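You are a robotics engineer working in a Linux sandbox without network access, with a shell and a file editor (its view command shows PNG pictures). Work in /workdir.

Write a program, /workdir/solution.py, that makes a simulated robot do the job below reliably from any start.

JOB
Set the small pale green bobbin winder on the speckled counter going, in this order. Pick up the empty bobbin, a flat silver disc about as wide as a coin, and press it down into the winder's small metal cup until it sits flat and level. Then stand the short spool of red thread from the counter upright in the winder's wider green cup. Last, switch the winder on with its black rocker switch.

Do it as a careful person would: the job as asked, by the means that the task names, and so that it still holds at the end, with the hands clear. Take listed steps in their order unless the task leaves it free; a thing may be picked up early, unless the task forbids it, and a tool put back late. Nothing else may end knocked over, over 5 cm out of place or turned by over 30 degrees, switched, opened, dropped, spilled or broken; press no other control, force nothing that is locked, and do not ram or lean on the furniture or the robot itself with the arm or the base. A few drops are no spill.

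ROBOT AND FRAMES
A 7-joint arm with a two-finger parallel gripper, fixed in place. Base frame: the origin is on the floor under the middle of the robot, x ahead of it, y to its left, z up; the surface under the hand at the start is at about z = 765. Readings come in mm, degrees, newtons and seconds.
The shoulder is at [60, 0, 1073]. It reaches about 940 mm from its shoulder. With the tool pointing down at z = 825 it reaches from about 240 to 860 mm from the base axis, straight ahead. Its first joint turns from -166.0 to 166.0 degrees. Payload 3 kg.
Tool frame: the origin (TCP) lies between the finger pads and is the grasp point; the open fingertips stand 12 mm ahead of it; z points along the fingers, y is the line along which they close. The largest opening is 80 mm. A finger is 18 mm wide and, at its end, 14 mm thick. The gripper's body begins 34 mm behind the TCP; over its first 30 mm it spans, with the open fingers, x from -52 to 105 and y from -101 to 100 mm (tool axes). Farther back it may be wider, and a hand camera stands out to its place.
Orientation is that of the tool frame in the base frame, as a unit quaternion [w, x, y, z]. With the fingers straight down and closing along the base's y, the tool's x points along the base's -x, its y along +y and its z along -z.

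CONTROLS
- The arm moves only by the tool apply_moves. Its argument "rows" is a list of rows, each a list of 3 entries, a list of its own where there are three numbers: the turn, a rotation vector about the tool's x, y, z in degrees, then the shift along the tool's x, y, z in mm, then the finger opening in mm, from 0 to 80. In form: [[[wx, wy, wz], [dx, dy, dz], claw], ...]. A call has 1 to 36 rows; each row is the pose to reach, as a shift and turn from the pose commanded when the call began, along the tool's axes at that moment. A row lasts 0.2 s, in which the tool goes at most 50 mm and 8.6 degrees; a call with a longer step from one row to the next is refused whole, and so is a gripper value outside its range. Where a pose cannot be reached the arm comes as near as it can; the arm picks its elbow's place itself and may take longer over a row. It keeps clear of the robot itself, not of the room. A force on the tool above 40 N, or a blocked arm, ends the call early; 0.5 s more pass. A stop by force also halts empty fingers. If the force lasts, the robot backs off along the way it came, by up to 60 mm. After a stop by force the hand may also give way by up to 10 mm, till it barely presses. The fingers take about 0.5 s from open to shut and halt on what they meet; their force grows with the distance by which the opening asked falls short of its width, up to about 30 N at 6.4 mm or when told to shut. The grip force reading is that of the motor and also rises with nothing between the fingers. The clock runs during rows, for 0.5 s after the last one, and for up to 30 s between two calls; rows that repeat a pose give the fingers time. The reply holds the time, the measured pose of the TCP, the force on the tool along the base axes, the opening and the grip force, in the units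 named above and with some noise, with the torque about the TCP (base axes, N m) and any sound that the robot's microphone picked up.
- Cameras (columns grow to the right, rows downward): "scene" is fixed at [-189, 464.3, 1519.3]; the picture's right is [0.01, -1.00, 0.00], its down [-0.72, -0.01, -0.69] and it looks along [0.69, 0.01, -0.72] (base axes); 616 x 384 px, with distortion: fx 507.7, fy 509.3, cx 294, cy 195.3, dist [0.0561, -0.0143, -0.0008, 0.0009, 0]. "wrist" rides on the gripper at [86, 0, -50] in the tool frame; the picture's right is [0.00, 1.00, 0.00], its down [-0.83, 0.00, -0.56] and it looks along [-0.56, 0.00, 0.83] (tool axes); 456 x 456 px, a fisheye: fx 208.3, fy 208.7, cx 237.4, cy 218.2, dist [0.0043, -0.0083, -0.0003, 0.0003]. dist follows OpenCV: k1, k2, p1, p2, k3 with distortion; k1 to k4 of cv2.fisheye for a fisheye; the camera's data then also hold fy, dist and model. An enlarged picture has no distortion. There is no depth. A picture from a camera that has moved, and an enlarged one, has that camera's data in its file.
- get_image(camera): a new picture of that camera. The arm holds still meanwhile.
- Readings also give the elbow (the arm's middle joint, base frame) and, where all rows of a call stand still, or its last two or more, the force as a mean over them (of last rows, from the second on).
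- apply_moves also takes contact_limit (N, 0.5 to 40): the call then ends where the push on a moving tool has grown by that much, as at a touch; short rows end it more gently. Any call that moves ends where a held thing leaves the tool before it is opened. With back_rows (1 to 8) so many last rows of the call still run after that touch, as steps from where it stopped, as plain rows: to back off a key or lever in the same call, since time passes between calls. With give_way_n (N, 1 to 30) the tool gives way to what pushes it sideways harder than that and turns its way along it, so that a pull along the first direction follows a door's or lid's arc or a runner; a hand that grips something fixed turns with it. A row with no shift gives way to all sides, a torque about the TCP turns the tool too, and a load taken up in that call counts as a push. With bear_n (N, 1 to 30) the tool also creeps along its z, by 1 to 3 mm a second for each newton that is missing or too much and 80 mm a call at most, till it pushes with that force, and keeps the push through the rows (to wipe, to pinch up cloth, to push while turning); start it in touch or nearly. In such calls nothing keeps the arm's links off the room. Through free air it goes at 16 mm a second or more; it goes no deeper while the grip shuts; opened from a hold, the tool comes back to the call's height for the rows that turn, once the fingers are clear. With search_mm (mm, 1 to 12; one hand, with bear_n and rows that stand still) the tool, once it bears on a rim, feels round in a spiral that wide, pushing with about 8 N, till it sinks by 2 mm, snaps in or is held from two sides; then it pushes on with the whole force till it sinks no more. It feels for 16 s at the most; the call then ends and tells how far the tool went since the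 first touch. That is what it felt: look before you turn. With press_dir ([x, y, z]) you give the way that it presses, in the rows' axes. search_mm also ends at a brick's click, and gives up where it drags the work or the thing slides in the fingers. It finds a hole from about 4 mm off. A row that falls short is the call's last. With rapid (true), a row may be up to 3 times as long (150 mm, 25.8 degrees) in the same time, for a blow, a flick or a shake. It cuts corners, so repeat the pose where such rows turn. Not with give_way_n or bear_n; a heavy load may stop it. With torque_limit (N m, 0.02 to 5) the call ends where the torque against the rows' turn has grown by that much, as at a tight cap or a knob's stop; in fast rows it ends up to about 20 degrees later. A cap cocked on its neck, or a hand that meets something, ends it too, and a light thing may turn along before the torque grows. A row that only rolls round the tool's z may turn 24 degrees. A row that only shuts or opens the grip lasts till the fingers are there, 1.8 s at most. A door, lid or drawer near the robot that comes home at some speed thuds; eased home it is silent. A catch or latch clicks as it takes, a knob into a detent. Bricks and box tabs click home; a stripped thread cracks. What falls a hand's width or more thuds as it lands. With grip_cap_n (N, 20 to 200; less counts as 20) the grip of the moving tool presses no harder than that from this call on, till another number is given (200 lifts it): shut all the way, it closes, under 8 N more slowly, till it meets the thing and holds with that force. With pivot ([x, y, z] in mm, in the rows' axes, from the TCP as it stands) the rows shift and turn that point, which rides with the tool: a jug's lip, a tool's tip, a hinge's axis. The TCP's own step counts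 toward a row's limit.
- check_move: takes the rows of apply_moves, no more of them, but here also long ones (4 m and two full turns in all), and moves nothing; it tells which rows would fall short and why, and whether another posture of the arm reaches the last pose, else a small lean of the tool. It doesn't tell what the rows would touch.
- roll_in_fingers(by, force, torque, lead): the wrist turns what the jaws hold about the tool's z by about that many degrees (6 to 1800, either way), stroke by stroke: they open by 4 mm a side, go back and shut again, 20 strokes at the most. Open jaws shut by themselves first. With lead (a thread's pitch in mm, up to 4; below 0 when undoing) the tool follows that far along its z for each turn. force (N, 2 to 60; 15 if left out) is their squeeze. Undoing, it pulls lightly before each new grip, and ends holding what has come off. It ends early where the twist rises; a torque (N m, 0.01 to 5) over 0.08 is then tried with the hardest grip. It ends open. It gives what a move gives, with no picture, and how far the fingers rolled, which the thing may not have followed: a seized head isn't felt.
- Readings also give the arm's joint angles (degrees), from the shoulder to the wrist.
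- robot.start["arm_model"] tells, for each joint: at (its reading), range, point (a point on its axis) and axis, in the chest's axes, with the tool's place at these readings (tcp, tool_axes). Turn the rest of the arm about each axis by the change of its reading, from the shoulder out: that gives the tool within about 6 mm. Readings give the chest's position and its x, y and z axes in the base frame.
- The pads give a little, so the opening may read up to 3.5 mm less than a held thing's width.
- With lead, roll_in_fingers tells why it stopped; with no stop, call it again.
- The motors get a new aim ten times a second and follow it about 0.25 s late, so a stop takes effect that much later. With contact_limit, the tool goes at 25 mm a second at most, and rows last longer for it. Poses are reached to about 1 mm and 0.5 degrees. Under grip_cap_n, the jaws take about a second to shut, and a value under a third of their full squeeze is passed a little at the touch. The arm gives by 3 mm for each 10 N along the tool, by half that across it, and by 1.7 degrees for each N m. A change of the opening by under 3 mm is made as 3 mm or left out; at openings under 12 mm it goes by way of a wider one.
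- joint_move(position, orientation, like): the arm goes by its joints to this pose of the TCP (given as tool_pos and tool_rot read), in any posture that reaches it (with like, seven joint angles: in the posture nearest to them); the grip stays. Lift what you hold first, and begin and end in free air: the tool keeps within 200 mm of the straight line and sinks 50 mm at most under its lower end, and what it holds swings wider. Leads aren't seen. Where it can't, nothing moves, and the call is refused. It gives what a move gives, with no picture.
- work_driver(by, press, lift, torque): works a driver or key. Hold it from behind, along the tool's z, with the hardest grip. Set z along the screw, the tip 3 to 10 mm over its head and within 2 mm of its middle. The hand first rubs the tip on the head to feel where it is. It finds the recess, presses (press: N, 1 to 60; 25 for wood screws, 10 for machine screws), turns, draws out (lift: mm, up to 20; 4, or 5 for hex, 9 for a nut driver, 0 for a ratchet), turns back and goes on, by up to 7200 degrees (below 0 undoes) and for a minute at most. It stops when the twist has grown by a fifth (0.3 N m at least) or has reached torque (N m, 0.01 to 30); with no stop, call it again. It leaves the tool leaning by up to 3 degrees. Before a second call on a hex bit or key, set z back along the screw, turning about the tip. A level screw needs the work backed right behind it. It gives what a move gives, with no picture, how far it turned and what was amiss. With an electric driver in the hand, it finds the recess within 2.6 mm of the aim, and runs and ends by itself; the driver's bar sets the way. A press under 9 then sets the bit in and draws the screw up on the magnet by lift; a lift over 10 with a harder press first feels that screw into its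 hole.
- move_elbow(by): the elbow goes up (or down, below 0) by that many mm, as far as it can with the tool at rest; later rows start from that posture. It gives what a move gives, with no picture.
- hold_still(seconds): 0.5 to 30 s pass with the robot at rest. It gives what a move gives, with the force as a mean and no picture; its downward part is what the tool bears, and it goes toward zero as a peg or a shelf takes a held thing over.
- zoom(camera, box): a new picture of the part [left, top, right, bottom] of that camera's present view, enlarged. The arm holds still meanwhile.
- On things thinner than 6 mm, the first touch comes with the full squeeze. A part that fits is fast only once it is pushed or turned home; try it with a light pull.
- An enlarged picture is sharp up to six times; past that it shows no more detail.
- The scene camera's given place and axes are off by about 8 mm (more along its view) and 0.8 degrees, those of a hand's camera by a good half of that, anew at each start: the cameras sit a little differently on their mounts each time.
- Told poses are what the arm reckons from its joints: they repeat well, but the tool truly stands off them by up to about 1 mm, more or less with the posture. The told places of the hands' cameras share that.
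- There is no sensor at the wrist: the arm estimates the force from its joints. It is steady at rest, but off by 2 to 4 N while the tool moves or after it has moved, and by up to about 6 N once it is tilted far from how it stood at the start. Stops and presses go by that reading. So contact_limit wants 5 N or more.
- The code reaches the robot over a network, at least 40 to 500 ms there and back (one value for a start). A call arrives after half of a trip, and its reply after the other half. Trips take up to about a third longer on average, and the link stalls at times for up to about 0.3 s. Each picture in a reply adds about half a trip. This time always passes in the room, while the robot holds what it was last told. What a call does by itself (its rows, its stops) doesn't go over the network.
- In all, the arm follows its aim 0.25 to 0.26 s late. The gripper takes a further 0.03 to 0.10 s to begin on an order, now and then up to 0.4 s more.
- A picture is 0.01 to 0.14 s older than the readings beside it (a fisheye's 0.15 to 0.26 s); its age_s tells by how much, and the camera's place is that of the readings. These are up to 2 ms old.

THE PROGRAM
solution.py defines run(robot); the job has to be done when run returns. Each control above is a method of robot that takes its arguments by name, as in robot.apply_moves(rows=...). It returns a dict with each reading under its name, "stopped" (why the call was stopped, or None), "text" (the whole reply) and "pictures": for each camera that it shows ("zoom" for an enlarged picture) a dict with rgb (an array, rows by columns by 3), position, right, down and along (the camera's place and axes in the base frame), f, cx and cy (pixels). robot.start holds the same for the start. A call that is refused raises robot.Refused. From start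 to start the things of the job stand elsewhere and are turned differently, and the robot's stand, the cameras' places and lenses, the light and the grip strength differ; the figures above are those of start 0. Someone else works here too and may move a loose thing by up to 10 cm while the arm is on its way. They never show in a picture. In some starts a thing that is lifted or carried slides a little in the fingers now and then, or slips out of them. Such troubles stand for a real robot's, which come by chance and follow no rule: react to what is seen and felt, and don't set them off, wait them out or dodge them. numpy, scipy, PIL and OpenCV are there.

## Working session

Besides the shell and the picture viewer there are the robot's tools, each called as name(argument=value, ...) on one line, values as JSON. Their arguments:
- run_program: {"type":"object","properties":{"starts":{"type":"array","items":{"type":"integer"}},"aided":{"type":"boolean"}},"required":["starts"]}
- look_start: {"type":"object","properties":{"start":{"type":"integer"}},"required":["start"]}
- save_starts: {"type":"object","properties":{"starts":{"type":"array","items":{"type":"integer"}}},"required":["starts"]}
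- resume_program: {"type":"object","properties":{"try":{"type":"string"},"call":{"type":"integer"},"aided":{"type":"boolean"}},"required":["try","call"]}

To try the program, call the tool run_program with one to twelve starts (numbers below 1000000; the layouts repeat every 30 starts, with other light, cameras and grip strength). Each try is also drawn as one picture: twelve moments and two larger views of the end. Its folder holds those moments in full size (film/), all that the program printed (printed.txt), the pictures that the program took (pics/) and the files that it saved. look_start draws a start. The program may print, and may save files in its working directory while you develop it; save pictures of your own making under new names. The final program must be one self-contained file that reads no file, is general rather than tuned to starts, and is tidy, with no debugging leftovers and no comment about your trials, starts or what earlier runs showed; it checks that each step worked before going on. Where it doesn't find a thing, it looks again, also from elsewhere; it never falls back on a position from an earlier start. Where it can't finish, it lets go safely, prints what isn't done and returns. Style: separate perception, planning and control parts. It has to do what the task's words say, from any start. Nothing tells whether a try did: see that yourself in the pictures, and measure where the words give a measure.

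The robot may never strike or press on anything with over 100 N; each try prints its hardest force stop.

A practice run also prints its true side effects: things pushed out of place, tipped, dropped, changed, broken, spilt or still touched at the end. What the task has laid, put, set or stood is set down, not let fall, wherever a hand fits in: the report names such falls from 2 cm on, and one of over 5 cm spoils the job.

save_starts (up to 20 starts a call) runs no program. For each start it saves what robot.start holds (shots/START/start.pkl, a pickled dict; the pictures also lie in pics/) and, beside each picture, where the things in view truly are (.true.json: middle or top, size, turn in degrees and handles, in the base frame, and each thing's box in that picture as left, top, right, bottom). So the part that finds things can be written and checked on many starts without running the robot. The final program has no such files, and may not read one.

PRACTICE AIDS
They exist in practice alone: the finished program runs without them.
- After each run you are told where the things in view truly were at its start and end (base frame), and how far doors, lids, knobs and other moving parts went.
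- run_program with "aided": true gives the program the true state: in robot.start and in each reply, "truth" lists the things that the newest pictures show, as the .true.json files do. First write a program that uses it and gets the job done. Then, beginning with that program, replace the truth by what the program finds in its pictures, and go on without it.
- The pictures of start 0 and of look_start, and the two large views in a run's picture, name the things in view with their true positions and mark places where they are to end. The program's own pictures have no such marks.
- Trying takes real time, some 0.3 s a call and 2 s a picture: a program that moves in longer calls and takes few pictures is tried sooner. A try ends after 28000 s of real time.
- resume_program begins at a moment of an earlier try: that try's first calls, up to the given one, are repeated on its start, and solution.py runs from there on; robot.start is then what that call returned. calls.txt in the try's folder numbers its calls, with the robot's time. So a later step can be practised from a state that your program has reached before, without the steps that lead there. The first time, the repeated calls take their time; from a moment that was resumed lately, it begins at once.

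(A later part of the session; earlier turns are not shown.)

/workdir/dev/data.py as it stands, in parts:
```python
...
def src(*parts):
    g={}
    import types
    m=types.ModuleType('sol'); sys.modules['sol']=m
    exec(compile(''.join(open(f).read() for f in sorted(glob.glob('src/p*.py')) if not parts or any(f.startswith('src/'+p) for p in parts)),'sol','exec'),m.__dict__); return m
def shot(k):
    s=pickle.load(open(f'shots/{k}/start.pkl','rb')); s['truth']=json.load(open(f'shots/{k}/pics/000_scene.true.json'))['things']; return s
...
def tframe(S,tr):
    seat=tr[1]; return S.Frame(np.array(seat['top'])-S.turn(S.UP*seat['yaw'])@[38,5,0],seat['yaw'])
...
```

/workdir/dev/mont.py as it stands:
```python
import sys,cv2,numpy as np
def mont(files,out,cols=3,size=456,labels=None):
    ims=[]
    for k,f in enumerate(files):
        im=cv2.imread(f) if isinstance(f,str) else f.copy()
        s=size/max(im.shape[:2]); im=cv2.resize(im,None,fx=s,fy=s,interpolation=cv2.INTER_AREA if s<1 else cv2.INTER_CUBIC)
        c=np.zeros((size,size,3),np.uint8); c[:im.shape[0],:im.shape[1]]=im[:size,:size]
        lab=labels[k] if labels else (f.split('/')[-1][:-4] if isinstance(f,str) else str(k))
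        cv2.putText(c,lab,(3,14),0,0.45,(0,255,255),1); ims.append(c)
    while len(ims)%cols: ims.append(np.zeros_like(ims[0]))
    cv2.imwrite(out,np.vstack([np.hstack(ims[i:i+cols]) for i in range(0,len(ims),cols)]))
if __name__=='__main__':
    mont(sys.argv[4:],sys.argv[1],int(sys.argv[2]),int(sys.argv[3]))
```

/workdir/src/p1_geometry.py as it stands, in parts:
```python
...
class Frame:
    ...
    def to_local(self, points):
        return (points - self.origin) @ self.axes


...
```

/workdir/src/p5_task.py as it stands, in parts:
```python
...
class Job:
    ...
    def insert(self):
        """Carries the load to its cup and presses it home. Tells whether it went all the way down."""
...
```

```bash
cd /workdir && cat src/p0_head.py src/p1_geometry.py src/p1b_things.py src/p3_planning.py
```

```text
"""Load the bobbin winder and switch it on: bobbin into the metal cup, red spool into the green cup, rocker to "I".

Parts: geometry, perception (pictures -> places), planning (places -> hand poses and routes),
control (poses -> robot calls) and the job itself.  Lengths are in mm, angles in degrees.
"""
import heapq
import itertools
from dataclasses import dataclass, replace
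from functools import cached_property

import cv2
import numpy as np
from scipy.optimize import least_squares, minimize
from scipy.spatial.transform import Rotation

UP = np.array([0.0, 0.0, 1.0])
COUNTER_Z = 765.0
FINGERTIP = 12.0


# ======================================================================================================
# Geometry
# ======================================================================================================

def unit(v):
    return v / np.linalg.norm(v, axis=-1, keepdims=True)


def wrap(angle):
    return (angle + 180.0) % 360.0 - 180.0


def heading(v):
    return float(np.degrees(np.arctan2(v[1], v[0])))


def level(yaw):
    """The horizontal unit vector with that heading."""
    return np.array([np.cos(np.radians(yaw)), np.sin(np.radians(yaw)), 0.0])


def turn(rotvec):
    return cv2.Rodrigues(np.radians(np.asarray(rotvec, float)))[0]


def at_height(p, z):
    return np.array([p[0], p[1], z], float)


def apart(p, q):
    """Horizontal distance."""
    return float(np.hypot(p[0] - q[0], p[1] - q[1]))


class Frame:
    """An upright frame whose origin lies on the counter."""

    def __init__(self, origin, yaw=0.0):
        self.origin, self.yaw, self.axes = at_height(origin, COUNTER_Z), yaw, turn(UP * yaw)

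    def to_base(self, local):
        return self.origin + np.asarray(local, float) @ self.axes.T

    def to_local(self, points):
        return (points - self.origin) @ self.axes


@dataclass(frozen=True, eq=False)
class Pose:
    """A hand pose with the fingers closing horizontally.

    yaw is the heading of the tool's x (the camera's side), not wrapped, so that it follows the last joint.
    pitch leans the fingers from straight down; above zero it lifts the camera's side.
    """
    p: np.ndarray
    yaw: float
    pitch: float = 0.0

    @property
    def axes(self):
        x = level(self.yaw)
        return np.column_stack([x, np.cross(-UP, x), -UP]) @ turn([0.0, self.pitch, 0.0])

    def shifted(self, by):
        return replace(self, p=self.p + by)

    def towards(self, other, part):
        return Pose(self.p + part * (other.p - self.p), self.yaw + part * (other.yaw - self.yaw),
                    self.pitch + part * (other.pitch - self.pitch))

    def steps_to(self, other, shift, angle):
        """Poses from here (left out) to the other pose, at most that shift and angle apart."""
        swing = np.hypot(other.yaw - self.yaw, other.pitch - self.pitch)
        count = max(1, int(np.ceil(max(np.linalg.norm(other.p - self.p) / shift, swing / angle))))
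        return [self.towards(other, k / count) for k in range(1, count + 1)]


def steps_through(poses, shift, angle):
    return [step for a, b in zip(poses, poses[1:]) for step in a.steps_to(b, shift, angle)]



def circles(centres, axes, rings, count):
    """Points on rings, given as (height along the axis, radius), round each centre: (..., ring, point, 3)."""
    across = unit(np.cross(axes, (0.81, 0.53, -0.25)))
    angles = np.linspace(0, 2 * np.pi, count, endpoint=False)
    local = np.array([np.column_stack([r * np.cos(angles), r * np.sin(angles), np.full(count, z)]) for z, r in rings])
    frames = np.stack([across, np.cross(axes, across), axes], axis=-2)
    return centres[..., None, None, :] + local @ frames[..., None, :, :]


def lattice(*ticks):
    """All combinations of the ticks, one in each row."""
    return np.stack(np.meshgrid(*ticks, indexing="ij"), axis=-1).reshape(-1, len(ticks)).astype(float)


def around(reach, step):
    count = int(round(reach / step))
    return np.arange(-count, count + 1) * step


# ======================================================================================================
# The things of the job
# ======================================================================================================

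@dataclass(frozen=True, eq=False)
class Cup:
    """A holder on the winder, in the winder's frame (x to its right, y to its back, z from the counter)."""
    x: float
    y: float
    floor: float
    rim: float
    inner: float
    outer: float

    def at(self, z):
        return np.array([self.x, self.y, z])


@dataclass(frozen=True, eq=False)
class Kind:
    """A round thing: its size, the cup it belongs in, and how much of its foot the fingertips leave free."""
    name: str
    radius: float
    height: float
    cup: Cup = None
    free_foot: float = 0.0

    @property
    def safe_lean(self):
        """From this lean it still settles on its foot when it is let go."""
        return float(np.degrees(np.arctan2(2 * self.radius, self.height))) - 10.0


@dataclass(frozen=True, eq=False)
class Thing:
    """A round thing somewhere; its axis runs from its foot to its top."""
    kind: Kind
    centre: np.ndarray
    axis: np.ndarray

    @property
    def foot(self):
        return self.centre - self.axis * self.kind.height / 2

    @property
    def tilt(self):
        return float(np.degrees(np.arccos(np.clip(self.axis[2], -1, 1))))

    @property
    def lowest(self):
        return float(self.surface()[:, 2].min())

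    def lean(self, yaw):
        """How far its foot is swung toward that heading, in the sense of a hand's pitch."""
        return float(np.degrees(np.arctan2(-self.axis @ level(yaw), self.axis[2])))

    def surface(self):
        half, radius = self.kind.height / 2, self.kind.radius
        return circles(self.centre, self.axis, [(z, radius) for z in (-half, 0, half)], 12).reshape(-1, 3)

    def seen_from(self, pose):
        return replace(self, centre=(self.centre - pose.p) @ pose.axes, axis=self.axis @ pose.axes)

    def carried_by(self, pose):
        return replace(self, centre=pose.p + pose.axes @ self.centre, axis=pose.axes @ self.axis)


METAL_CUP = Cup(38.0, 5.0, floor=46.0, rim=50.0, inner=12.5, outer=14.0)
GREEN_CUP = Cup(-35.0, 10.0, floor=43.0, rim=58.0, inner=16.0, outer=19.0)
BOBBIN = Kind("bobbin", 10.3, 11.7, METAL_CUP, free_foot=5.2)
SPOOL = Kind("red spool", 14.0, 42.0, GREEN_CUP, free_foot=16.6)
TEAL_SPOOL = Kind("teal spool", 14.0, 42.0)
WINDER_HALF, WINDER_TOP = np.array([65.0, 45.0]), 43.0
ROCKER_ON_END, LAMP = np.array([0.0, -33.0, 52.0]), np.array([40.0, -45.0, 24.0])

# ======================================================================================================
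# Planning
# ======================================================================================================

class Solid:
    """An upright box in a frame, widened all round by a radius."""

    def __init__(self, frame, xs, ys, zs, radius=0.0):
        self.frame, self.radius = frame, radius
        self.low, self.high = np.array([xs, ys, zs], float).T

    def beside_and_height(self, points):
        local = self.frame.to_local(points)
        x, y = (np.maximum(self.low[k] - local[..., k], local[..., k] - self.high[k]) for k in (0, 1))
        beside = np.hypot(np.maximum(x, 0), np.maximum(y, 0)) + np.minimum(np.maximum(x, y), 0)
        return beside - self.radius, local[..., 2]

    def distance(self, points):
        beside, z = self.beside_and_height(points)
        over = np.maximum(self.low[2] - z, z - self.high[2])
        return np.hypot(np.maximum(beside, 0), np.maximum(over, 0)) + np.minimum(np.maximum(beside, over), 0)

    def lift_to_clear(self, points, reach):
        """How far each point has to rise to be out of that reach of the solid."""
        beside, z = self.beside_and_height(points)
        over = np.sqrt(np.maximum(reach ** 2 - np.maximum(beside, 0) ** 2, 0))
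        return np.where((beside < reach) & (z > self.low[2] - over), np.maximum(self.high[2] + over - z, 0), 0)


class World:
    """What has been seen so far: the winder's frame, the appliances beside it and the loose things."""
    TALLEST = 320.0

    def __init__(self, winder):
        self.winder, self.things, self.appliances = winder, {}, None

    def note(self, kind, thing):
        """Keeps where a thing is; with None, forgets it."""
        self.things.pop(kind, None)
        if thing is not None:
            self.things[kind] = thing

    def place_appliances(self, handwheel, button):
        """The sewing machine is known by its handwheel, the laminator by its button; both stand along the counter."""
        self.appliances = []
        if handwheel is not None:
            at = Frame(handwheel, self.winder.yaw)
            self.appliances += [Solid(at, (-412, -7), (-116, 140), (0, 74)), Solid(at, (-412, -14), (-66, 65), (0, 285)),
                                Solid(at, (-14, 13), (-39, 39), (182, 258)), Solid(at, (-104, -50), (-89, -65), (123, 177)),
                                Solid(at, (-122, -122), (10, 10), (0, 328), 25)]
        if button is not None:
            at = Frame(button, self.winder.yaw)
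            self.appliances += [Solid(at, (-22, 298), (-69, 51), (0, 97)), Solid(at, (13, 263), (-269, 251), (0, 34))]

    def solids(self, *without):
        """Everything to keep off. Until the appliances are placed, so is all space in which they might stand."""
        at, wide = self.winder, (-2000, 2000)
        groups = {
            "counter": [Solid(at, wide, wide, (-500, self.TALLEST if self.appliances is None else 0))],
            "wall": [Solid(at, wide, (185, 900), (0, 900)), Solid(at, (270, 2000), (80, 900), (360, 900))],
            "appliances": self.appliances or [],
            "winder": [Solid(at, (-57, 57), (-37, 37), (0, WINDER_TOP), 8), Solid(at, (-7, 7), (-37, -13), (0, 54)),
                       Solid(at, (0, 0), (30, 30), (0, 58), 3),
                       *(Solid(at, (cup.x,) * 2, (cup.y,) * 2, (0, cup.rim), cup.outer) for cup in (METAL_CUP, GREEN_CUP))],
            "cord": [Solid(at, (0, 0), (45, 90), (0, 24), 5),
                     Solid(Frame(at.to_base((2, 90, 0)), at.yaw + 68), (0, 110), (0, 0), (0, 18), 5)]}
        for kind, thing in self.things.items():
            along, top = kind.height / 2 * np.hypot(*thing.axis[:2]), thing.surface()[:, 2].max() - COUNTER_Z
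            groups[kind] = [Solid(Frame(thing.centre, heading(thing.axis)), (-along, along), (0, 0), (0, top), kind.radius)]
        return [solid for name, group in groups.items() if name not in without for solid in group]

    def at_cup(self, cup, points, reach=22.0):
        return np.linalg.norm(self.winder.to_local(points)[..., :2] - (cup.x, cup.y), axis=-1) < reach

    def support(self, points):
        """The height at which a small thing comes to rest under each point."""
        on_winder = np.all(abs(self.winder.to_local(points)[..., :2]) < WINDER_HALF, axis=-1)
        return COUNTER_Z + np.select([self.at_cup(METAL_CUP, points, 3.5), self.at_cup(METAL_CUP, points), on_winder],
                                     [METAL_CUP.floor, (METAL_CUP.floor + METAL_CUP.rim) / 2, WINDER_TOP], 0.0)

    def in_work_area(self, points, from_front=0.0):
        x, y = np.moveaxis(self.winder.to_local(points)[..., :2], -1, 0)
        free = (abs(x) < 400) & (from_front - 440 < y) & (y < 130)
        for solid in self.appliances or []:
            if solid.low[2] == 0:
                free &= solid.beside_and_height(points)[0] > 0
        return free

    def sight_gap(self, point, eye):
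        """How wide the line of sight to a point passes of all that could hide a bobbin; below zero, it is blocked."""
        line = np.linspace(point, eye, 80)
        return min(solid.distance(line).min() for solid in self.solids(BOBBIN, "counter", "wall", "cord"))

    def seats(self, thing):
        """Whether there is a thing and it stands in its cup."""
        if thing is None:
            return False
        kind, cup = thing.kind, thing.kind.cup
        off = self.winder.to_local(thing.foot) - cup.at(cup.floor)
        return thing.tilt < 8 and np.hypot(*off[:2]) < cup.inner - kind.radius + 1.3 and abs(off[2]) < 3.5


def box_balls(xs, ys, zs, spacing=15.0):
    """Points (balls of no radius) all over the surface of a box."""
    ticks = [np.linspace(a, b, int(np.ceil(abs(b - a) / spacing)) + 1) for a, b in (xs, ys, zs)]
    grid = np.array(list(itertools.product(*ticks)))
    outer = np.any([np.isin(grid[:, k], (t[0], t[-1])) for k, t in enumerate(ticks)], axis=0)
    return np.column_stack([grid[outer], np.zeros(outer.sum())])


HAND_BALLS = np.vstack([
    box_balls((-22, 22), (-101, 101), (-34, -60)), box_balls((-32, 32), (-102, 102), (-62, -104), 22),
    box_balls((-53, -32), (-22, 22), (-48, -96)), box_balls((74, 107), (-15, 15), (-42, -80)),
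    [[x, 0, z, 9] for x, z in ((35, -100), (50, -92), (65, -82))],
    [[0, y, -128, 28] for y in (-45, -70)], [[0, y, -115, 12] for y in (55, 75, 92)],
    [[0, 0, z, 48] for z in (-130, -160, -190, -220, -245)]])


def finger_balls(opening):
    """The fingers, and the space between them through which they close."""
    half = opening / 2
    fingers = [box_balls(xs, (side * half, side * (half + thick)), zs, 9)
               for side in (-1, 1) for xs, thick, zs in (((-9, 9), 14, (-6, 12)), ((-11, 11), 26, (-34, -14)))]
    return np.vstack([*fingers, box_balls((-9, 9), (-half, half), (0, 0), 9)])


def tip_drop(pitch):
    """How far the lowest edge of the fingertips hangs under the TCP."""
    return FINGERTIP * np.cos(np.radians(pitch)) + 9.0 * abs(np.sin(np.radians(pitch)))


def riding(balls, poses):
    """Where balls that ride on the tool are at each pose."""
    return np.array([pose.p + balls[:, :3] @ pose.axes.T for pose in poses])


def gap(balls, poses, solids):
    """For each pose, the least distance from the balls on the tool to the solids."""
    points = riding(balls, poses)
    return np.min([(solid.distance(points) - balls[:, 3]).min(axis=1) for solid in solids], axis=0)


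class ArmModel:
    """Predicts the arm's posture along a route, assuming that the joints move as little as they can."""
    FOREARM = np.array([  # across the wrist, along the forearm, radius
        (0, 0, 56), (45, 0, 54), (80, 0, 54), (90, -50, 42), (85, -95, 42), (70, -140, 44), (35, -185, 54),
        (0, -225, 58), (0, -290, 58)], float)
    LEAST_ELBOW_BEND = 48.0

    def __init__(self, start):
        model, chest = start["arm_model"], np.array(start["chest position"])
        self.at, self.limits = np.array(model["at"]), np.array(model["range"])
        self.points, self.joint_axes = np.array(model["point"]) + chest, unit(np.array(model["axis"]))
        self.tcp, self.tool_axes = np.array(model["tcp"]) + chest, np.array(model["tool_axes"]).T
        self.shoulder = self.points[1]
        self.limits[3, 0] = self.LEAST_ELBOW_BEND

    def forward(self, joints):
        rotation, shift, points, axes = np.eye(3), np.zeros(3), [], []
        for point, axis, angle in zip(self.points, self.joint_axes, joints - self.at):
            points.append(rotation @ point + shift)
            axes.append(rotation @ axis)
            step = turn(axis * angle)
            shift, rotation = shift + rotation @ (point - step @ point), rotation @ step
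        return rotation @ self.tcp + shift, rotation @ self.tool_axes, np.array(points), np.array(axes)

    @staticmethod
    def jacobian(tcp, points, axes):
        return np.vstack([np.cross(axes, tcp - points).T / 1000, axes.T])

    def swung(self, joints, pose, third):
        """The posture for the same pose with the elbow swung round until the third joint has that angle."""
        for _ in range(60):
            tcp, _, points, axes = self.forward(joints)
            idle = np.linalg.svd(self.jacobian(tcp, points, axes))[2][-1]
            step = np.clip((third - joints[2]) / (idle[2] + 1e-9), -4.0, 4.0)
            joints = self.follow(joints + idle * step, [pose])[0]
        return joints

    def follow(self, joints, poses):
        """Returns the last joints, the forearm's balls all along, and the least room to a joint's limit."""
        balls, room = [], np.inf
        for pose in poses:
            target = pose.axes
            for _ in range(2):
                tcp, tool, points, axes = self.forward(joints)
                jacobian = self.jacobian(tcp, points, axes)
                error = np.r_[(pose.p - tcp) / 1000, cv2.Rodrigues(target @ tool.T)[0].ravel()]
                step = jacobian.T @ np.linalg.solve(jacobian @ jacobian.T + 1e-4 * np.eye(6), error)
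                joints = joints + np.degrees(step)
            centres = points[5] + self.FOREARM[:, :2] @ axes[[5, 4]]
            balls.append(np.column_stack([centres, self.FOREARM[:, 2]]))
            slack = np.minimum(joints - self.limits[:, 0], self.limits[:, 1] - joints).min()
            room = min(room, slack if np.linalg.norm(error[:3]) < 0.01 else -90.0)
        return joints, np.array(balls), room
```

```bash
cd /workdir && cat src/p3b_planner.py; cat dev/data.py; cat build.sh; cat dev/trace.py
```

```text
@dataclass(frozen=True, eq=False)
class Plan:
    """A working pose, and the route to the place from which the hand enters it."""
    pose: Pose
    route: list
    opening: float
    cost: float


@dataclass(frozen=True, eq=False)
class Stance:
    """How the arm might stand, to plan from there."""
    pose: Pose
    joints: np.ndarray
    width: float


class Planner:
    """Chooses hand poses and routes that keep the hand, its load and the forearm off the things around.

    A load is a Thing in the tool's frame.
    """
    WIDE_GAP, SAFE_GAP, LEAST_GAP = 25.0, 12.0, 4.0
    HOVER, STAND_OFF, OVER_RIM, OVER_COUNTER = 52.0, 62.0, 16.0, 20.0
    EASY_PITCH, PITCHES_AT_CUP = 20.0, (-12.0, 45.0)

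    def __init__(self, arm, model, world):
        self.arm, self.model, self.world = arm, model, world

    def yaws_at(self, p, through=None, step=10.0):
        """Headings of the hand that the last joint allows at a place, spaced so that they pass through the given one."""
        facing = 180.0 + heading(p - self.model.shoulder)
        yaws = (self.world.winder.yaw if through is None else through) + np.arange(-720.0, 721.0, step)
        return yaws[(facing - 115 < yaws) & (yaws < facing + 215)]

    def facing_winder(self, p, turned=0.0):
        """The heading that has the camera toward the back of the winder."""
        return self.yaws_at(p)[-1] - 60 + wrap(self.world.winder.yaw + 90 - self.yaws_at(p)[-1] + 60) + turned

    def crowding(self, clear):
        return max(0.0, self.WIDE_GAP - clear) + 3 * max(0.0, self.SAFE_GAP - clear)

    def strain(self, joints, poses, clear):
        """The cost of the arm's postures and of the gaps along the poses (None if it won't do), and the last joints."""
        end, forearm, room = self.model.follow(joints, poses)
        clear = min(clear, *((solid.distance(forearm[..., :3]) - forearm[..., 3]).min() for solid in self.world.solids()))
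        if room < 2.0 or clear < self.LEAST_GAP:
            return None, end
        return self.crowding(clear) + max(0.0, 10.0 - room) + 0.6 * max(0.0, abs(end[2]) - 45.0), end

    def detours(self, start, goal):
        yield []
        middle = start.towards(goal, 0.5)
        for side in (70, -70):
            yield [middle.shifted(level(heading(goal.p - start.p) + 90) * side)]
        for spot in ((30, -230), (40, -130), (-40, -300)):
            hub = at_height(self.world.winder.to_base((*spot, 0)), max(start.p[2], goal.p[2]))
            yield [replace(middle, p=hub)]
            yield [replace(start, p=hub), replace(goal, p=hub)]

    def routes(self, goal, opening, load=None):
        """Yields (cost, poses, last joints) for ways to the goal that rise over what is in between, but no higher."""
        start, balls = self.arm.pose, np.vstack([HAND_BALLS, finger_balls(opening)])
        solids, margin = self.world.solids(), self.WIDE_GAP
        if load is not None:
            balls = np.vstack([balls, np.pad(load.surface(), ((0, 0), (0, 1)))])
            solids, margin = self.world.solids(load.kind), self.OVER_RIM
        at_ends = [gap(balls, [start, goal], [solid]).min() for solid in solids]
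        if gap(balls, [goal], solids)[0] < 0:
            return
        for vias in self.detours(start, goal):
            line = [start] + steps_through([start, *vias, goal], 16.0, 7.0)
            if load is not None:
                line = [replace(pose, p=at_height(pose.p, min(start.p[2], goal.p[2]))) for pose in line]
            points, lifts, index = riding(balls, line), np.zeros(len(line)), np.arange(len(line))
            lifts[[0, -1]] = start.p[2] - line[0].p[2], goal.p[2] - line[-1].p[2]
            for _ in range(2):
                lifts += np.max([solid.lift_to_clear(points + UP * lifts[:, None, None],
                                                     balls[:, 3] + np.clip(end - 1.0, 1.0, margin)).max(axis=1)
                                 for solid, end in zip(solids, at_ends)], axis=0)
                lifts = (lifts - 12.0 * np.maximum(abs(index[:, None] - index) - 1, 0)).max(axis=1)
            path = [start, *(pose.shifted(UP * lift) for pose, lift in zip(line, lifts)), goal]
            steps = steps_through(path, 25.0, 10.0)
            clear = min(gap(balls, steps, [solid]).min() + max(0.0, margin - end) for solid, end in zip(solids, at_ends))
            cost, joints = self.strain(self.arm.joints, steps, clear + self.WIDE_GAP - margin)
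            if cost is not None and clear > margin - 8.0:
                length = sum(np.linalg.norm(b.p - a.p) for a, b in zip(path, path[1:]))
                cost += 0.04 * (length - np.linalg.norm(goal.p - start.p)) + (0.02 if load is None else 0.2) * lifts.mean()
                yield cost, path[1:], joints
                if cost < 8.0:
                    return

    def route(self, goal, load=None):
        """The best way to the goal with the fingers as they are, or None."""
        return min(self.routes(goal, self.arm.width, load), key=lambda found: found[0], default=(0, None))[1]

    def choose(self, options, opening, rise, back=0.0, touches=(), load=None, routed=True):
        """The best of (cost, working pose) options. Each is entered from that rise above and that far behind it."""
        if not options:
            return None
        ignored = [name for name in touches if isinstance(name, Kind)] + ([load.kind] if load else [])
        stations = ((0, 0), (0.5, 0), (1, 0), (1, 0.5), (1, 1))[:5 if back else 3]
        poses = [pose.shifted(UP * up * rise - level(pose.yaw) * away * back) for _, pose in options for up, away in stations]
        gaps = np.minimum(gap(HAND_BALLS, poses, self.world.solids(*ignored)),
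                          gap(finger_balls(opening), poses, self.world.solids(*ignored, *touches)) + 4.0)
        gaps = gaps.reshape(len(options), -1).min(axis=1)
        queue = [(cost + self.crowding(clear), k, 0, None) for k, ((cost, _), clear) in enumerate(zip(options, gaps))
                 if clear >= self.LEAST_GAP]
        heapq.heapify(queue)
        routings = 0
        while queue:
            cost, k, stage, route = heapq.heappop(queue)
            pose = options[k][1]
            way_in = [pose.shifted(UP * rise - level(pose.yaw) * back), pose.shifted(UP * rise), pose]
            if stage == (2 if routed else 1):
                return Plan(pose, route, opening, cost + 10)
            if stage == 0:
                near = self.model.follow(self.arm.joints, self.arm.pose.steps_to(way_in[0], 60.0, 20.0))[0]
                found = [(0.0, None, near)]
            else:
                routings += 1
                found = self.routes(way_in[0], opening, load) if routings <= 12 else []
            for effort, route, joints in sorted(found, key=lambda way: way[0]):
                strain = self.strain(joints, steps_through(way_in, 25.0, 10.0), gaps[k])[0]
                if strain is not None:
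                    heapq.heappush(queue, (options[k][0] + strain + 0.2 * effort - 10 * stage, k, stage + 1, route))
                    break
        return None

    def elbow_swing(self, hub, make_plan, cost):
        """Joint angles at the hub with the elbow swung aside so that make_plan gets under that cost; or None."""
        joints, best = self.model.follow(self.arm.joints, self.arm.pose.steps_to(hub, 25.0, 10.0))[0], None
        for third in (25.0, 45.0, 0.0, -30.0):
            swung = self.model.swung(joints, hub, third)
            plan = make_plan(Planner(Stance(hub, swung, self.arm.width), self.model, self.world))
            if plan is not None and plan.cost < cost:
                cost, best = plan.cost - 5.0, swung
        return best

    def grasp(self, thing):
        """A grasp across the thing. Where room is short: less open, at more angles, and at last off its middle."""
        grips = self.grips_on_end if abs(thing.axis[2]) > 0.978 else self.grips_on_side
        for spare, step, offsets in ((22, 10, (0,)), (12, 5, (0,)), (12, 10, (-5, 5))):
            options = [(cost, pose.shifted(level(pose.yaw) * off)) for cost, pose in grips(thing, step) for off in offsets]
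            plan = self.choose(options, 2 * thing.kind.radius + spare, self.HOVER, touches=(thing.kind, "counter"))
            if plan is not None:
                return plan
        return None

    def grips_on_end(self, thing, step):
        """Grips on a thing that stands. One that stands on its head is taken so that it can be laid over."""
        options, wanted = [], self.EASY_PITCH if thing.axis[2] > 0 else 50.0
        pitches = range(-10, 41, 10) if step == 10 else range(-20, 56, 5)
        for yaw, pitch in itertools.product(self.yaws_at(thing.centre, step=step), pitches):
            tcp = at_height(thing.centre + level(yaw) * 0.075 * pitch, thing.lowest + thing.kind.free_foot + tip_drop(pitch))
            cost = 1.1 * abs(pitch - wanted) + 0.05 * abs(yaw - self.facing_winder(tcp, -30))
            options.append((cost + 30 * (not self.PITCHES_AT_CUP[0] <= pitch <= self.PITCHES_AT_CUP[1]), Pose(tcp, yaw, pitch)))
        return options

    def grips_on_side(self, thing, step, only_righting=False):
        """Grips on a thing that lies or leans, best such that the hand can then pitch it upright."""
        kind, options = thing.kind, []
        for yaw, pitch in itertools.product(self.yaws_at(thing.centre, heading(thing.axis), 180.0), range(-10, 51, step)):
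            lean = thing.lean(yaw)
            lean -= 180.0 * (kind is BOBBIN and lean > 60)
            left = abs(pitch - lean - np.clip(pitch - lean, -30.0, 45.0))
            tcp = thing.centre + thing.axis * (10.0 if kind is SPOOL and left < kind.safe_lean else 0.0)
            pose = Pose(at_height(tcp, max(tcp[2], thing.lowest + 3.0 + tip_drop(pitch))), yaw, pitch)
            if left < kind.safe_lean:
                options.append((0.5 * left, pose))
            elif not only_righting and (kind is SPOOL or pitch < 25):
                options.append((80 + abs(pitch - 10), pose))
        return options

    @staticmethod
    def upright_pitch(load):
        return -load.carried_by(Pose(np.zeros(3), 0.0)).lean(0.0)

    def seat(self, load, yaw, pitch):
        """The pose at which the load's foot is on the floor of its cup."""
        cup, pose = load.kind.cup, Pose(np.zeros(3), yaw, pitch)
        return pose.shifted(self.world.winder.to_base(cup.at(cup.floor)) - load.carried_by(pose).foot)

    def insertion(self, load):
        cup, pitch = load.kind.cup, self.upright_pitch(load)
        if not self.PITCHES_AT_CUP[0] <= pitch <= self.PITCHES_AT_CUP[1]:
            return None
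        place = self.world.winder.to_base(cup.at(cup.floor))
        options = [(0.15 * abs(yaw - self.facing_winder(place)), self.seat(load, yaw, pitch)) for yaw in self.yaws_at(place)]
        return self.choose(options, 2 * load.kind.radius + 14, cup.rim - cup.floor + self.OVER_RIM, self.STAND_OFF,
                           touches=("winder",), load=load)

    def set_down(self, load):
        """A free place on the counter: upright if the hand can do that, else lying so that the next grasp can."""
        kind, opening, upright = load.kind, 2 * load.kind.radius + 14, self.upright_pitch(load)
        pitches = np.arange(-30.0, 46.0, 5.0)
        stands = abs(pitches - upright).min() < kind.safe_lean
        off = abs(pitches - upright) if stands else abs(abs(wrap(pitches - upright)) - 90)
        choices = [(off[k], pitches[k]) for k in np.argsort(off)[:5] if not stands or off[k] < kind.safe_lean]
        spots = self.world.winder.to_base(lattice(range(-80, 140, 35), range(-330, -110, 35), (10,)))
        room = np.min([solid.distance(spots) for solid in self.world.solids(kind, "counter")], axis=0)
        for k in np.argsort(0.15 * np.linalg.norm(spots - self.arm.pose.p, axis=1) - np.minimum(room, 90))[:8]:
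            options = []
            for yaw in self.yaws_at(spots[k], step=20.0):
                if stands or self.can_be_righted(load.carried_by(Pose(spots[k], yaw, choices[0][1]))):
                    for cost, pitch in choices:
                        lowest = min(load.carried_by(Pose(np.zeros(3), yaw, pitch)).lowest, -tip_drop(pitch))
                        options.append((cost + 0.05 * abs(yaw - self.arm.pose.yaw),
                                        Pose(at_height(spots[k], COUNTER_Z - lowest), yaw, pitch)))
            plan = self.choose(options, opening, self.OVER_COUNTER, touches=("counter",), load=load)
            if plan is not None:
                return plan
        return None

    def can_be_righted(self, thing):
        """Whether, once it lies on the counter with its present heading, a grip can stand it up."""
        lying = Thing(thing.kind, at_height(thing.centre, COUNTER_Z + thing.kind.radius), level(heading(thing.axis)))
        return self.choose(self.grips_on_side(lying, 10, only_righting=True), 2 * thing.kind.radius + 22, self.HOVER,
                           touches=(thing.kind, "counter"), routed=False) is not None

    def switch_press(self):
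        """A pose with the shut fingertips' lowest edge on the rocker's "I" end."""
        place = self.world.winder.to_base(ROCKER_ON_END)
        options = [(cost + 0.15 * abs(yaw - self.facing_winder(place)),
                    Pose(place + UP * tip_drop(pitch) + level(yaw) * (4.3 if pitch == 20 else 1.8), yaw, pitch))
                   for yaw in self.yaws_at(place) for cost, pitch in ((0, 20), (10, 30))]
        return self.choose(options, 0.0, 25.0, touches=("winder",))
import pickle,json,glob,sys,time,numpy as np,cv2
sys.path.insert(0,'dev')
from mont import mont
def src(*parts):
    g={}
    import types
    m=types.ModuleType('sol'); sys.modules['sol']=m
    exec(compile(''.join(open(f).read() for f in sorted(glob.glob('src/p*.py')) if not parts or any(f.startswith('src/'+p) for p in parts)),'sol','exec'),m.__dict__); return m
def shot(k):
    s=pickle.load(open(f'shots/{k}/start.pkl','rb')); s['truth']=json.load(open(f'shots/{k}/pics/000_scene.true.json'))['things']; return s
def log(run): return pickle.load(open(f'runs/{run}/log.pkl','rb'))
RUNS=['006_start21']+['007_start%d'%k for k in(0,1,2,3,4,5,6,8)]
def tframe(S,tr):
    seat=tr[1]; return S.Frame(np.array(seat['top'])-S.turn(S.UP*seat['yaw'])@[38,5,0],seat['yaw'])
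def pic(r): return list(r['pictures'].values())[0]
import os
def mount_of(S,run,L=None):
    f=f'runs/{run}/mount.npy'
    if not os.path.exists(f):
        L=L or log(run); F=tframe(S,L[0][2]['truth'])
        np.save(f,S.calibrate([r['pictures']['wrist'] for n,k,r,t in L if 'wrist' in r.get('pictures',{})][:8],F))
    return np.load(f)
def cast_of(S,L):
    return S.View(L[0][2]['pictures']['wrist']).grey()
def overlay(v,pts,centre=None,half=None,size=400):
    """pts: (rings,N,3)"""
    im=v.rgb[...,::-1].copy(); u0=np.zeros(2); k=size/456
    if centre is not None:
        h=half*v.scale(centre); u0=v.project(centre)-h; k=size/(2*h)
    im=cv2.warpAffine(im,np.array([[k,0,-k*u0[0]],[0,k,-k*u0[1]]]),(size,size),flags=cv2.INTER_CUBIC)
    for u in ((v.project(pts.reshape(-1,3))-u0)*k): cv2.circle(im,(int(u[0]*16),int(u[1]*16)),16,(0,255,255),-1,cv2.LINE_AA,4)
    return im
#!/bin/sh
cd /workdir; cat src/p*.py > solution.py; [ "$1" = final ] || cat dev/trace.py "$@" >> solution.py; python -c "import ast;ast.parse(open('solution.py').read())" && wc -l solution.py

# ---- development tracing
import pickle as _pk, time as _tm, traceback as _tb
_LOG=[]; _OUT=[]; _ST={'tag':'','truth':None,'F':None,'t':0}
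def _say(*a): _OUT.append('%5.1f '%_ST['t']+' '.join(str(x) for x in a))
def _loc(p): return (_ST['F'] or _ST['job'].world.winder).to_local(np.array(p,float)).round(1).tolist()
def _tr(kind):
    t=_ST['truth']
    if not t or kind not in(BOBBIN,SPOOL): return ''
    x=t[0 if kind is BOBBIN else 2]; return ' TRUE %s tilt %s'%(_loc(x['centre']),x['tilt'])
def _fmt(x):
    if isinstance(x,Thing):
        if np.linalg.norm(x.centre)<150:
            y=x.carried_by(_ST['job'].arm.measured_pose); return 'load%s lean %.1f at %s'%(x.centre.round(1).tolist(),y.lean(_ST['job'].arm.pose.yaw),_loc(y.centre))+_tr(x.kind)
        return '%s %s tilt %.0f hd %.0f'%(x.kind.name,_loc(x.centre),x.tilt,heading(x.axis)-_ST['job'].world.winder.yaw)+_tr(x.kind)
    if isinstance(x,Plan): return 'plan %s cost %.0f yaw %.0f pitch %.0f top %.0f'%(_loc(x.pose.p),x.cost,x.pose.yaw-_ST['job'].world.winder.yaw,x.pose.pitch,max([p.p[2] for p in x.route or [x.pose]])-765)
    if isinstance(x,Frame): return 'frame %s %.1f'%(_loc(x.origin),x.yaw-(_ST['F'].yaw if _ST['F'] else 0))
    if isinstance(x,np.ndarray) and x.shape==(3,): return str(_loc(x))
    if isinstance(x,np.ndarray): return str(x.round(2).tolist())
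    if isinstance(x,(tuple,list)): return '('+', '.join(_fmt(y) for y in x)+')'
    if isinstance(x,(float,np.floating)): return '%.2f'%x
    return str(x)
class _Rec:
    def __init__(s,robot): s._r=robot; s.start=robot.start; s.Refused=robot.Refused; _LOG.append(('start',{},robot.start,'')); s.see(robot.start)
    def see(s,r):
        t=r.get('truth'); _ST['t']=r.get('time_s',_ST['t'])
        if t:
            if _ST['F'] is None: _ST['F']=Frame(np.array(t[1]['top'])-turn(UP*t[1]['yaw'])@[38,5,0],t[1]['yaw'])
            _ST['truth']=t
    def __getattr__(s,n):
        f=getattr(s._r,n)
        def call(**k):
            r=f(**k); _LOG.append((n,k,r,_ST['tag'])); s.see(r)
            if n=='apply_moves' and (r['stopped'] or 'heard' in r['text'] or 'short' in r['text']):
                _say('  #%d'%(len(_LOG)-1),'stop:',(r['stopped'] or '')[:62],_loc(r['tool_pos']),'w',r['gripper_width'],[l for l in r['text'].splitlines() if l.startswith('heard') or 'short' in l])
            return r
        return call
def _wrap(owner,name,show=True,tag=True):
    f=getattr(owner,name) if owner else globals()[name]
    def g(*a,**k):
        old=_ST['tag']
        if tag: _ST['tag']=old+'/'+name+''.join(':'+x.name.split()[-1] for x in a if isinstance(x,Kind))
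        t=_tm.process_time()
        try: r=f(*a,**k)
        finally: _ST['tag']=old
        if show: _say('#%d'%(len(_LOG)-1),old.split('/')[-1]+'.'+name,'->',_fmt(r),'(%.0fs)'%(_tm.process_time()-t) if _tm.process_time()-t>3 else '')
        return r
    setattr(owner,name,g) if owner else globals().__setitem__(name,g)
for _n in('survey','load','pick_up','insert','set_down','let_go','count_seated','switch_on','look_into_cup','withdraw','examine'): _wrap(Job,_n,_n in('insert','count_seated'))
for _n in('take_hints','rough_winder','exact_winder','cup','inspect','scan','load','lamp'): _wrap(Eyes,_n)
for _n in('insertion','set_down','switch_press'): _wrap(Planner,_n)
_wrap(None,'calibrate'); _wrap(None,'find_landmark')
_grasp=Planner.grasp
def _g(self,thing):
    r=_grasp(self,thing)
    if isinstance(self.arm,Arm): _say('grasp ->',_fmt(r))
    return r
Planner.grasp=_g
_wrap(Planner,'elbow_swing')
_td=Arm.touch_down
def _t(self,z,force):
    _td(self,z,force); _say('#%d'%(len(_LOG)-1),'touch dz %.1f'%(self.position[2]-z-5),'xy err',(self.position-self.pose.p)[:2].round(1),'joints',self.joints.round())
Arm.touch_down=_t
_ji=Job.__init__
def _j(self,robot): _ji(self,robot); _ST['job']=self
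Job.__init__=_j
_run=run
def run(robot):
    rec=_Rec(robot)
    try: _run(rec)
    except Exception: _say(_tb.format_exc()); print(_tb.format_exc()[-600:])
    finally:
        _pk.dump(_LOG,open('log.pkl','wb')); open('trace.txt','w').write('\n'.join(_OUT)+'\n'); np.save('mount.npy',_ST['job'].eyes.mount)
```

```bash
cd /workdir && cat > dev/starts.py <<'E'
import sys; sys.path.insert(0,'dev')
from data import *
S=src('p0','p1')
ks=sorted(int(d.split('/')[1]) for d in glob.glob('shots/*'))
for k in ks:
    if k>=30 and k%30!=5: continue
    s=shot(k); F=tframe(S,s['truth'])
    print(k,np.round(s['tool_pos']),np.round(s['joint angles']),'W',F.origin[:2].round(),round(F.yaw),'hand in W',F.to_local(np.array(s['tool_pos'])).round(), 'chest',s['chest position'])
print(len(ks))
E
python dev/starts.py; cat runs/025_start125/trace.txt | cut -c1-250; cat runs/025_start125/calls.txt | head -20
```

```text
0 [ 421.  241. 1097.] [ 33. -21.   0. 137.   0.  64.  34.] W [418. 657.] -45 hand in W [ 297. -292.  332.] chest [0.0, 0.0, 1073.0]
1 [ 136.  539. 1150.] [ 80.  -3.   2. 111.   0.  72.  82.] W [488. 657.] -45 hand in W [-165. -332.  385.] chest [-0.1, -0.1, 1072.9]
2 [ 124.  383. 1076.] [ 78. -28.   2. 146.   1.  62.  80.] W [488. 657.] -45 hand in W [ -63. -451.  311.] chest [0.2, -0.0, 1073.0]
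3 [ 365.  397. 1126.] [ 52. -10.   0. 122.   0.  68.  52.] W [710. 220.] -90 hand in W [-177. -345.  361.] chest [0.0, -0.1, 1072.9]
4 [ 368. -157. 1102.] [-25. -38.  -2. 150.  -1.  69. -26.] W [760. 120.] -90 hand in W [ 277. -392.  338.] chest [0.1, 0.2, 1073.0]
5 [ 286.  392. 1122.] [ 72. -19. -10. 131.  -4.  68.  63.] W [347. 657.] -45 hand in W [ 145. -231.  357.] chest [0.0, 0.0, 1072.8]
6 [ 148.  437. 1116.] [ 78. -20.   1. 133.   0.  67.  78.] W [488. 657.] -45 hand in W [ -85. -396.  352.] chest [-0.1, -0.0, 1073.2]
7 [ 400.  297. 1139.] [ 41. -19.   0. 129.   0.  70.  41.] W [760. 170.] -90 hand in W [-127. -360.  374.] chest [-0.0, 0.0, 1073.0]
8 [ -46.  458. 1120.] [ 52. -23.  46. 128.  17.  70.  89.] W [488. 657.] -45 hand in W [-236. -519.  355.] chest [-0.2, -0.1, 1073.1]
9 [ -33.  492. 1094.] [ 56. -12.  42. 125.   9.  64.  94.] W [382. 622.] -45 hand in W [-201. -385.  329.] chest [-0.1, 0.1, 1073.0]
10 [ -82.  478. 1140.] [ 51. -18.  50. 120.  14.  72.  95.] W [453. 693.] -45 hand in W [-226. -530.  376.] chest [0.2, 0.0, 1072.9]
11 [ -37.  456. 1169.] [ 51. -24.  43. 122.  17.  77.  88.] W [418. 587.] -45 hand in W [-229. -414.  404.] chest [-0.1, -0.1, 1073.0]
12 [ 322.  363. 1155.] [ 53. -20.   1. 128.   0.  73.  54.] W [453. 622.] -45 hand in W [  91. -276.  390.] chest [0.1, -0.0, 1073.1]
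13 [-160.  458. 1102.] [ 96.  -8.  19. 123.   3.  65. 113.] W [453. 693.] -45 hand in W [-267. -599.  337.] chest [-0.0, -0.0, 1073.2]
14 [ 349.  139. 1090.] [ 59. -49. -28. 153. -22.  73.  46.] W [418. 657.] -45 hand in W [ 318. -415.  326.] chest [-0.1, 0.0, 1072.9]
15 [  34.  380. 1076.] [ 68. -33.  24. 147.  14.  64.  82.] W [418. 657.] -45 hand in W [ -75. -467.  311.] chest [0.0, -0.0, 1072.9]
16 [ 349.  274. 1145.] [ 41. -29.   2. 136.   1.  73.  43.] W [418. 657.] -45 hand in W [ 223. -320.  380.] chest [-0.0, -0.1, 1073.1]
17 [ 149.  467. 1151.] [ 78. -15.   1. 123.   0.  72.  79.] W [418. 657.] -45 hand in W [ -55. -324.  386.] chest [0.1, -0.1, 1073.0]
18 [ 468.  183. 1154.] [ 23. -20.   1. 128.   0.  72.  24.] W [382. 693.] -45 hand in W [ 422. -300.  389.] chest [-0.1, -0.1, 1073.0]
19 [ -12.  457. 1100.] [ 50. -23.  45. 131.  17.  67.  85.] W [453. 693.] -45 hand in W [-161. -496.  335.] chest [0.2, -0.1, 1072.9]
20 [   8.  543. 1166.] [ 78.  -3.  17. 108.   1.  75.  95.] W [382. 693.] -45 hand in W [-158. -370.  400.] chest [-0.0, -0.1, 1072.9]
21 [  89.  365. 1116.] [ 74. -35.  10. 145.   6.  70.  80.] W [418. 728.] -45 hand in W [  25. -489.  351.] chest [0.1, -0.1, 1072.8]
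22 [ 524.  190. 1074.] [ 22.  -8.   0. 127.  -0.  61.  23.] W [418. 657.] -45 hand in W [ 406. -255.  309.] chest [-0.0, -0.0, 1073.0]
23 [ 425.  319. 1120.] [ 40. -13.   1. 125.   0.  67.  41.] W [453. 693.] -45 hand in W [ 245. -284.  355.] chest [0.1, 0.2, 1073.0]
24 [ 517. -138. 1134.] [ -7. -15.  -9. 125.  -2.  69. -15.] W [760. 170.] -90 hand in W [ 308. -243.  369.] chest [0.0, 0.1, 1073.1]
25 [ 357.  329. 1090.] [ 48. -19.   0. 136.   0.  63.  48.] W [418. 587.] -45 hand in W [ 140. -226.  325.] chest [-0.1, -0.3, 1073.0]
26 [ 392.  257. 1176.] [ 36. -25.   1. 129.   1.  76.  37.] W [453. 622.] -45 hand in W [ 216. -301.  411.] chest [-0.0, 0.1, 1073.0]
27 [ 345.  203. 1142.] [ 39. -38.  -3. 144.  -2.  74.  37.] W [760. 170.] -90 hand in W [ -33. -415.  377.] chest [0.1, 0.1, 1073.0]
28 [ 250.  495. 1112.] [ 68.  -5.   1. 118.   0.  67.  69.] W [418. 586.] -45 hand in W [ -54. -183.  347.] chest [-0.2, -0.1, 1073.0]
29 [ 505.  212. 1091.] [ 24. -10.   1. 127.   0.  63.  25.] W [382. 693.] -45 hand in W [ 428. -253.  326.] chest [-0.0, 0.2, 1072.8]
35 [ 113.  465. 1124.] [ 72. -16.  10. 128.   3.  68.  81.] W [347. 657.] -45 hand in W [ -29. -301.  359.] chest [0.1, -0.1, 1073.1]
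65 [ 344.  163. 1173.] [ 24. -43.   4. 142.   3.  81.  27.] W [347. 657.] -45 hand in W [ 347. -351.  408.] chest [0.1, 0.0, 1073.1]
90
  1.1 #3 survey.rough_winder -> frame [-8.9, -12.6, 0.0] 3.9 
  4.2   #4 stop:  [-107.9, -494.9, 398.2] w 79.9 ["out of reach, approached as far as the arm can: row 2 (row 2: the arm would meet the robot's body; short by 22.0 mm and 3.0 degrees)"]
  6.4   #5 stop:  [-92.0, -467.6, 392.8] w 79.9 ["out of reach, approached as far as the arm can: row 3 (row 3: the arm would meet the robot's body; short by 19.0 mm and 9.0 degrees)"]
  7.8   #6 stop:  [-92.0, -467.6, 392.8] w 79.9 ["out of reach, approached as far as the arm can: row 1 (row 1: the arm would meet the robot's body; short by 11.0 mm and 8.0 degrees)"]
1 1.1 s apply_moves
2 1.1 s get_image
3 1.4 s zoom
4 4.2 s apply_moves
5 6.4 s apply_moves
6 7.8 s apply_moves
```

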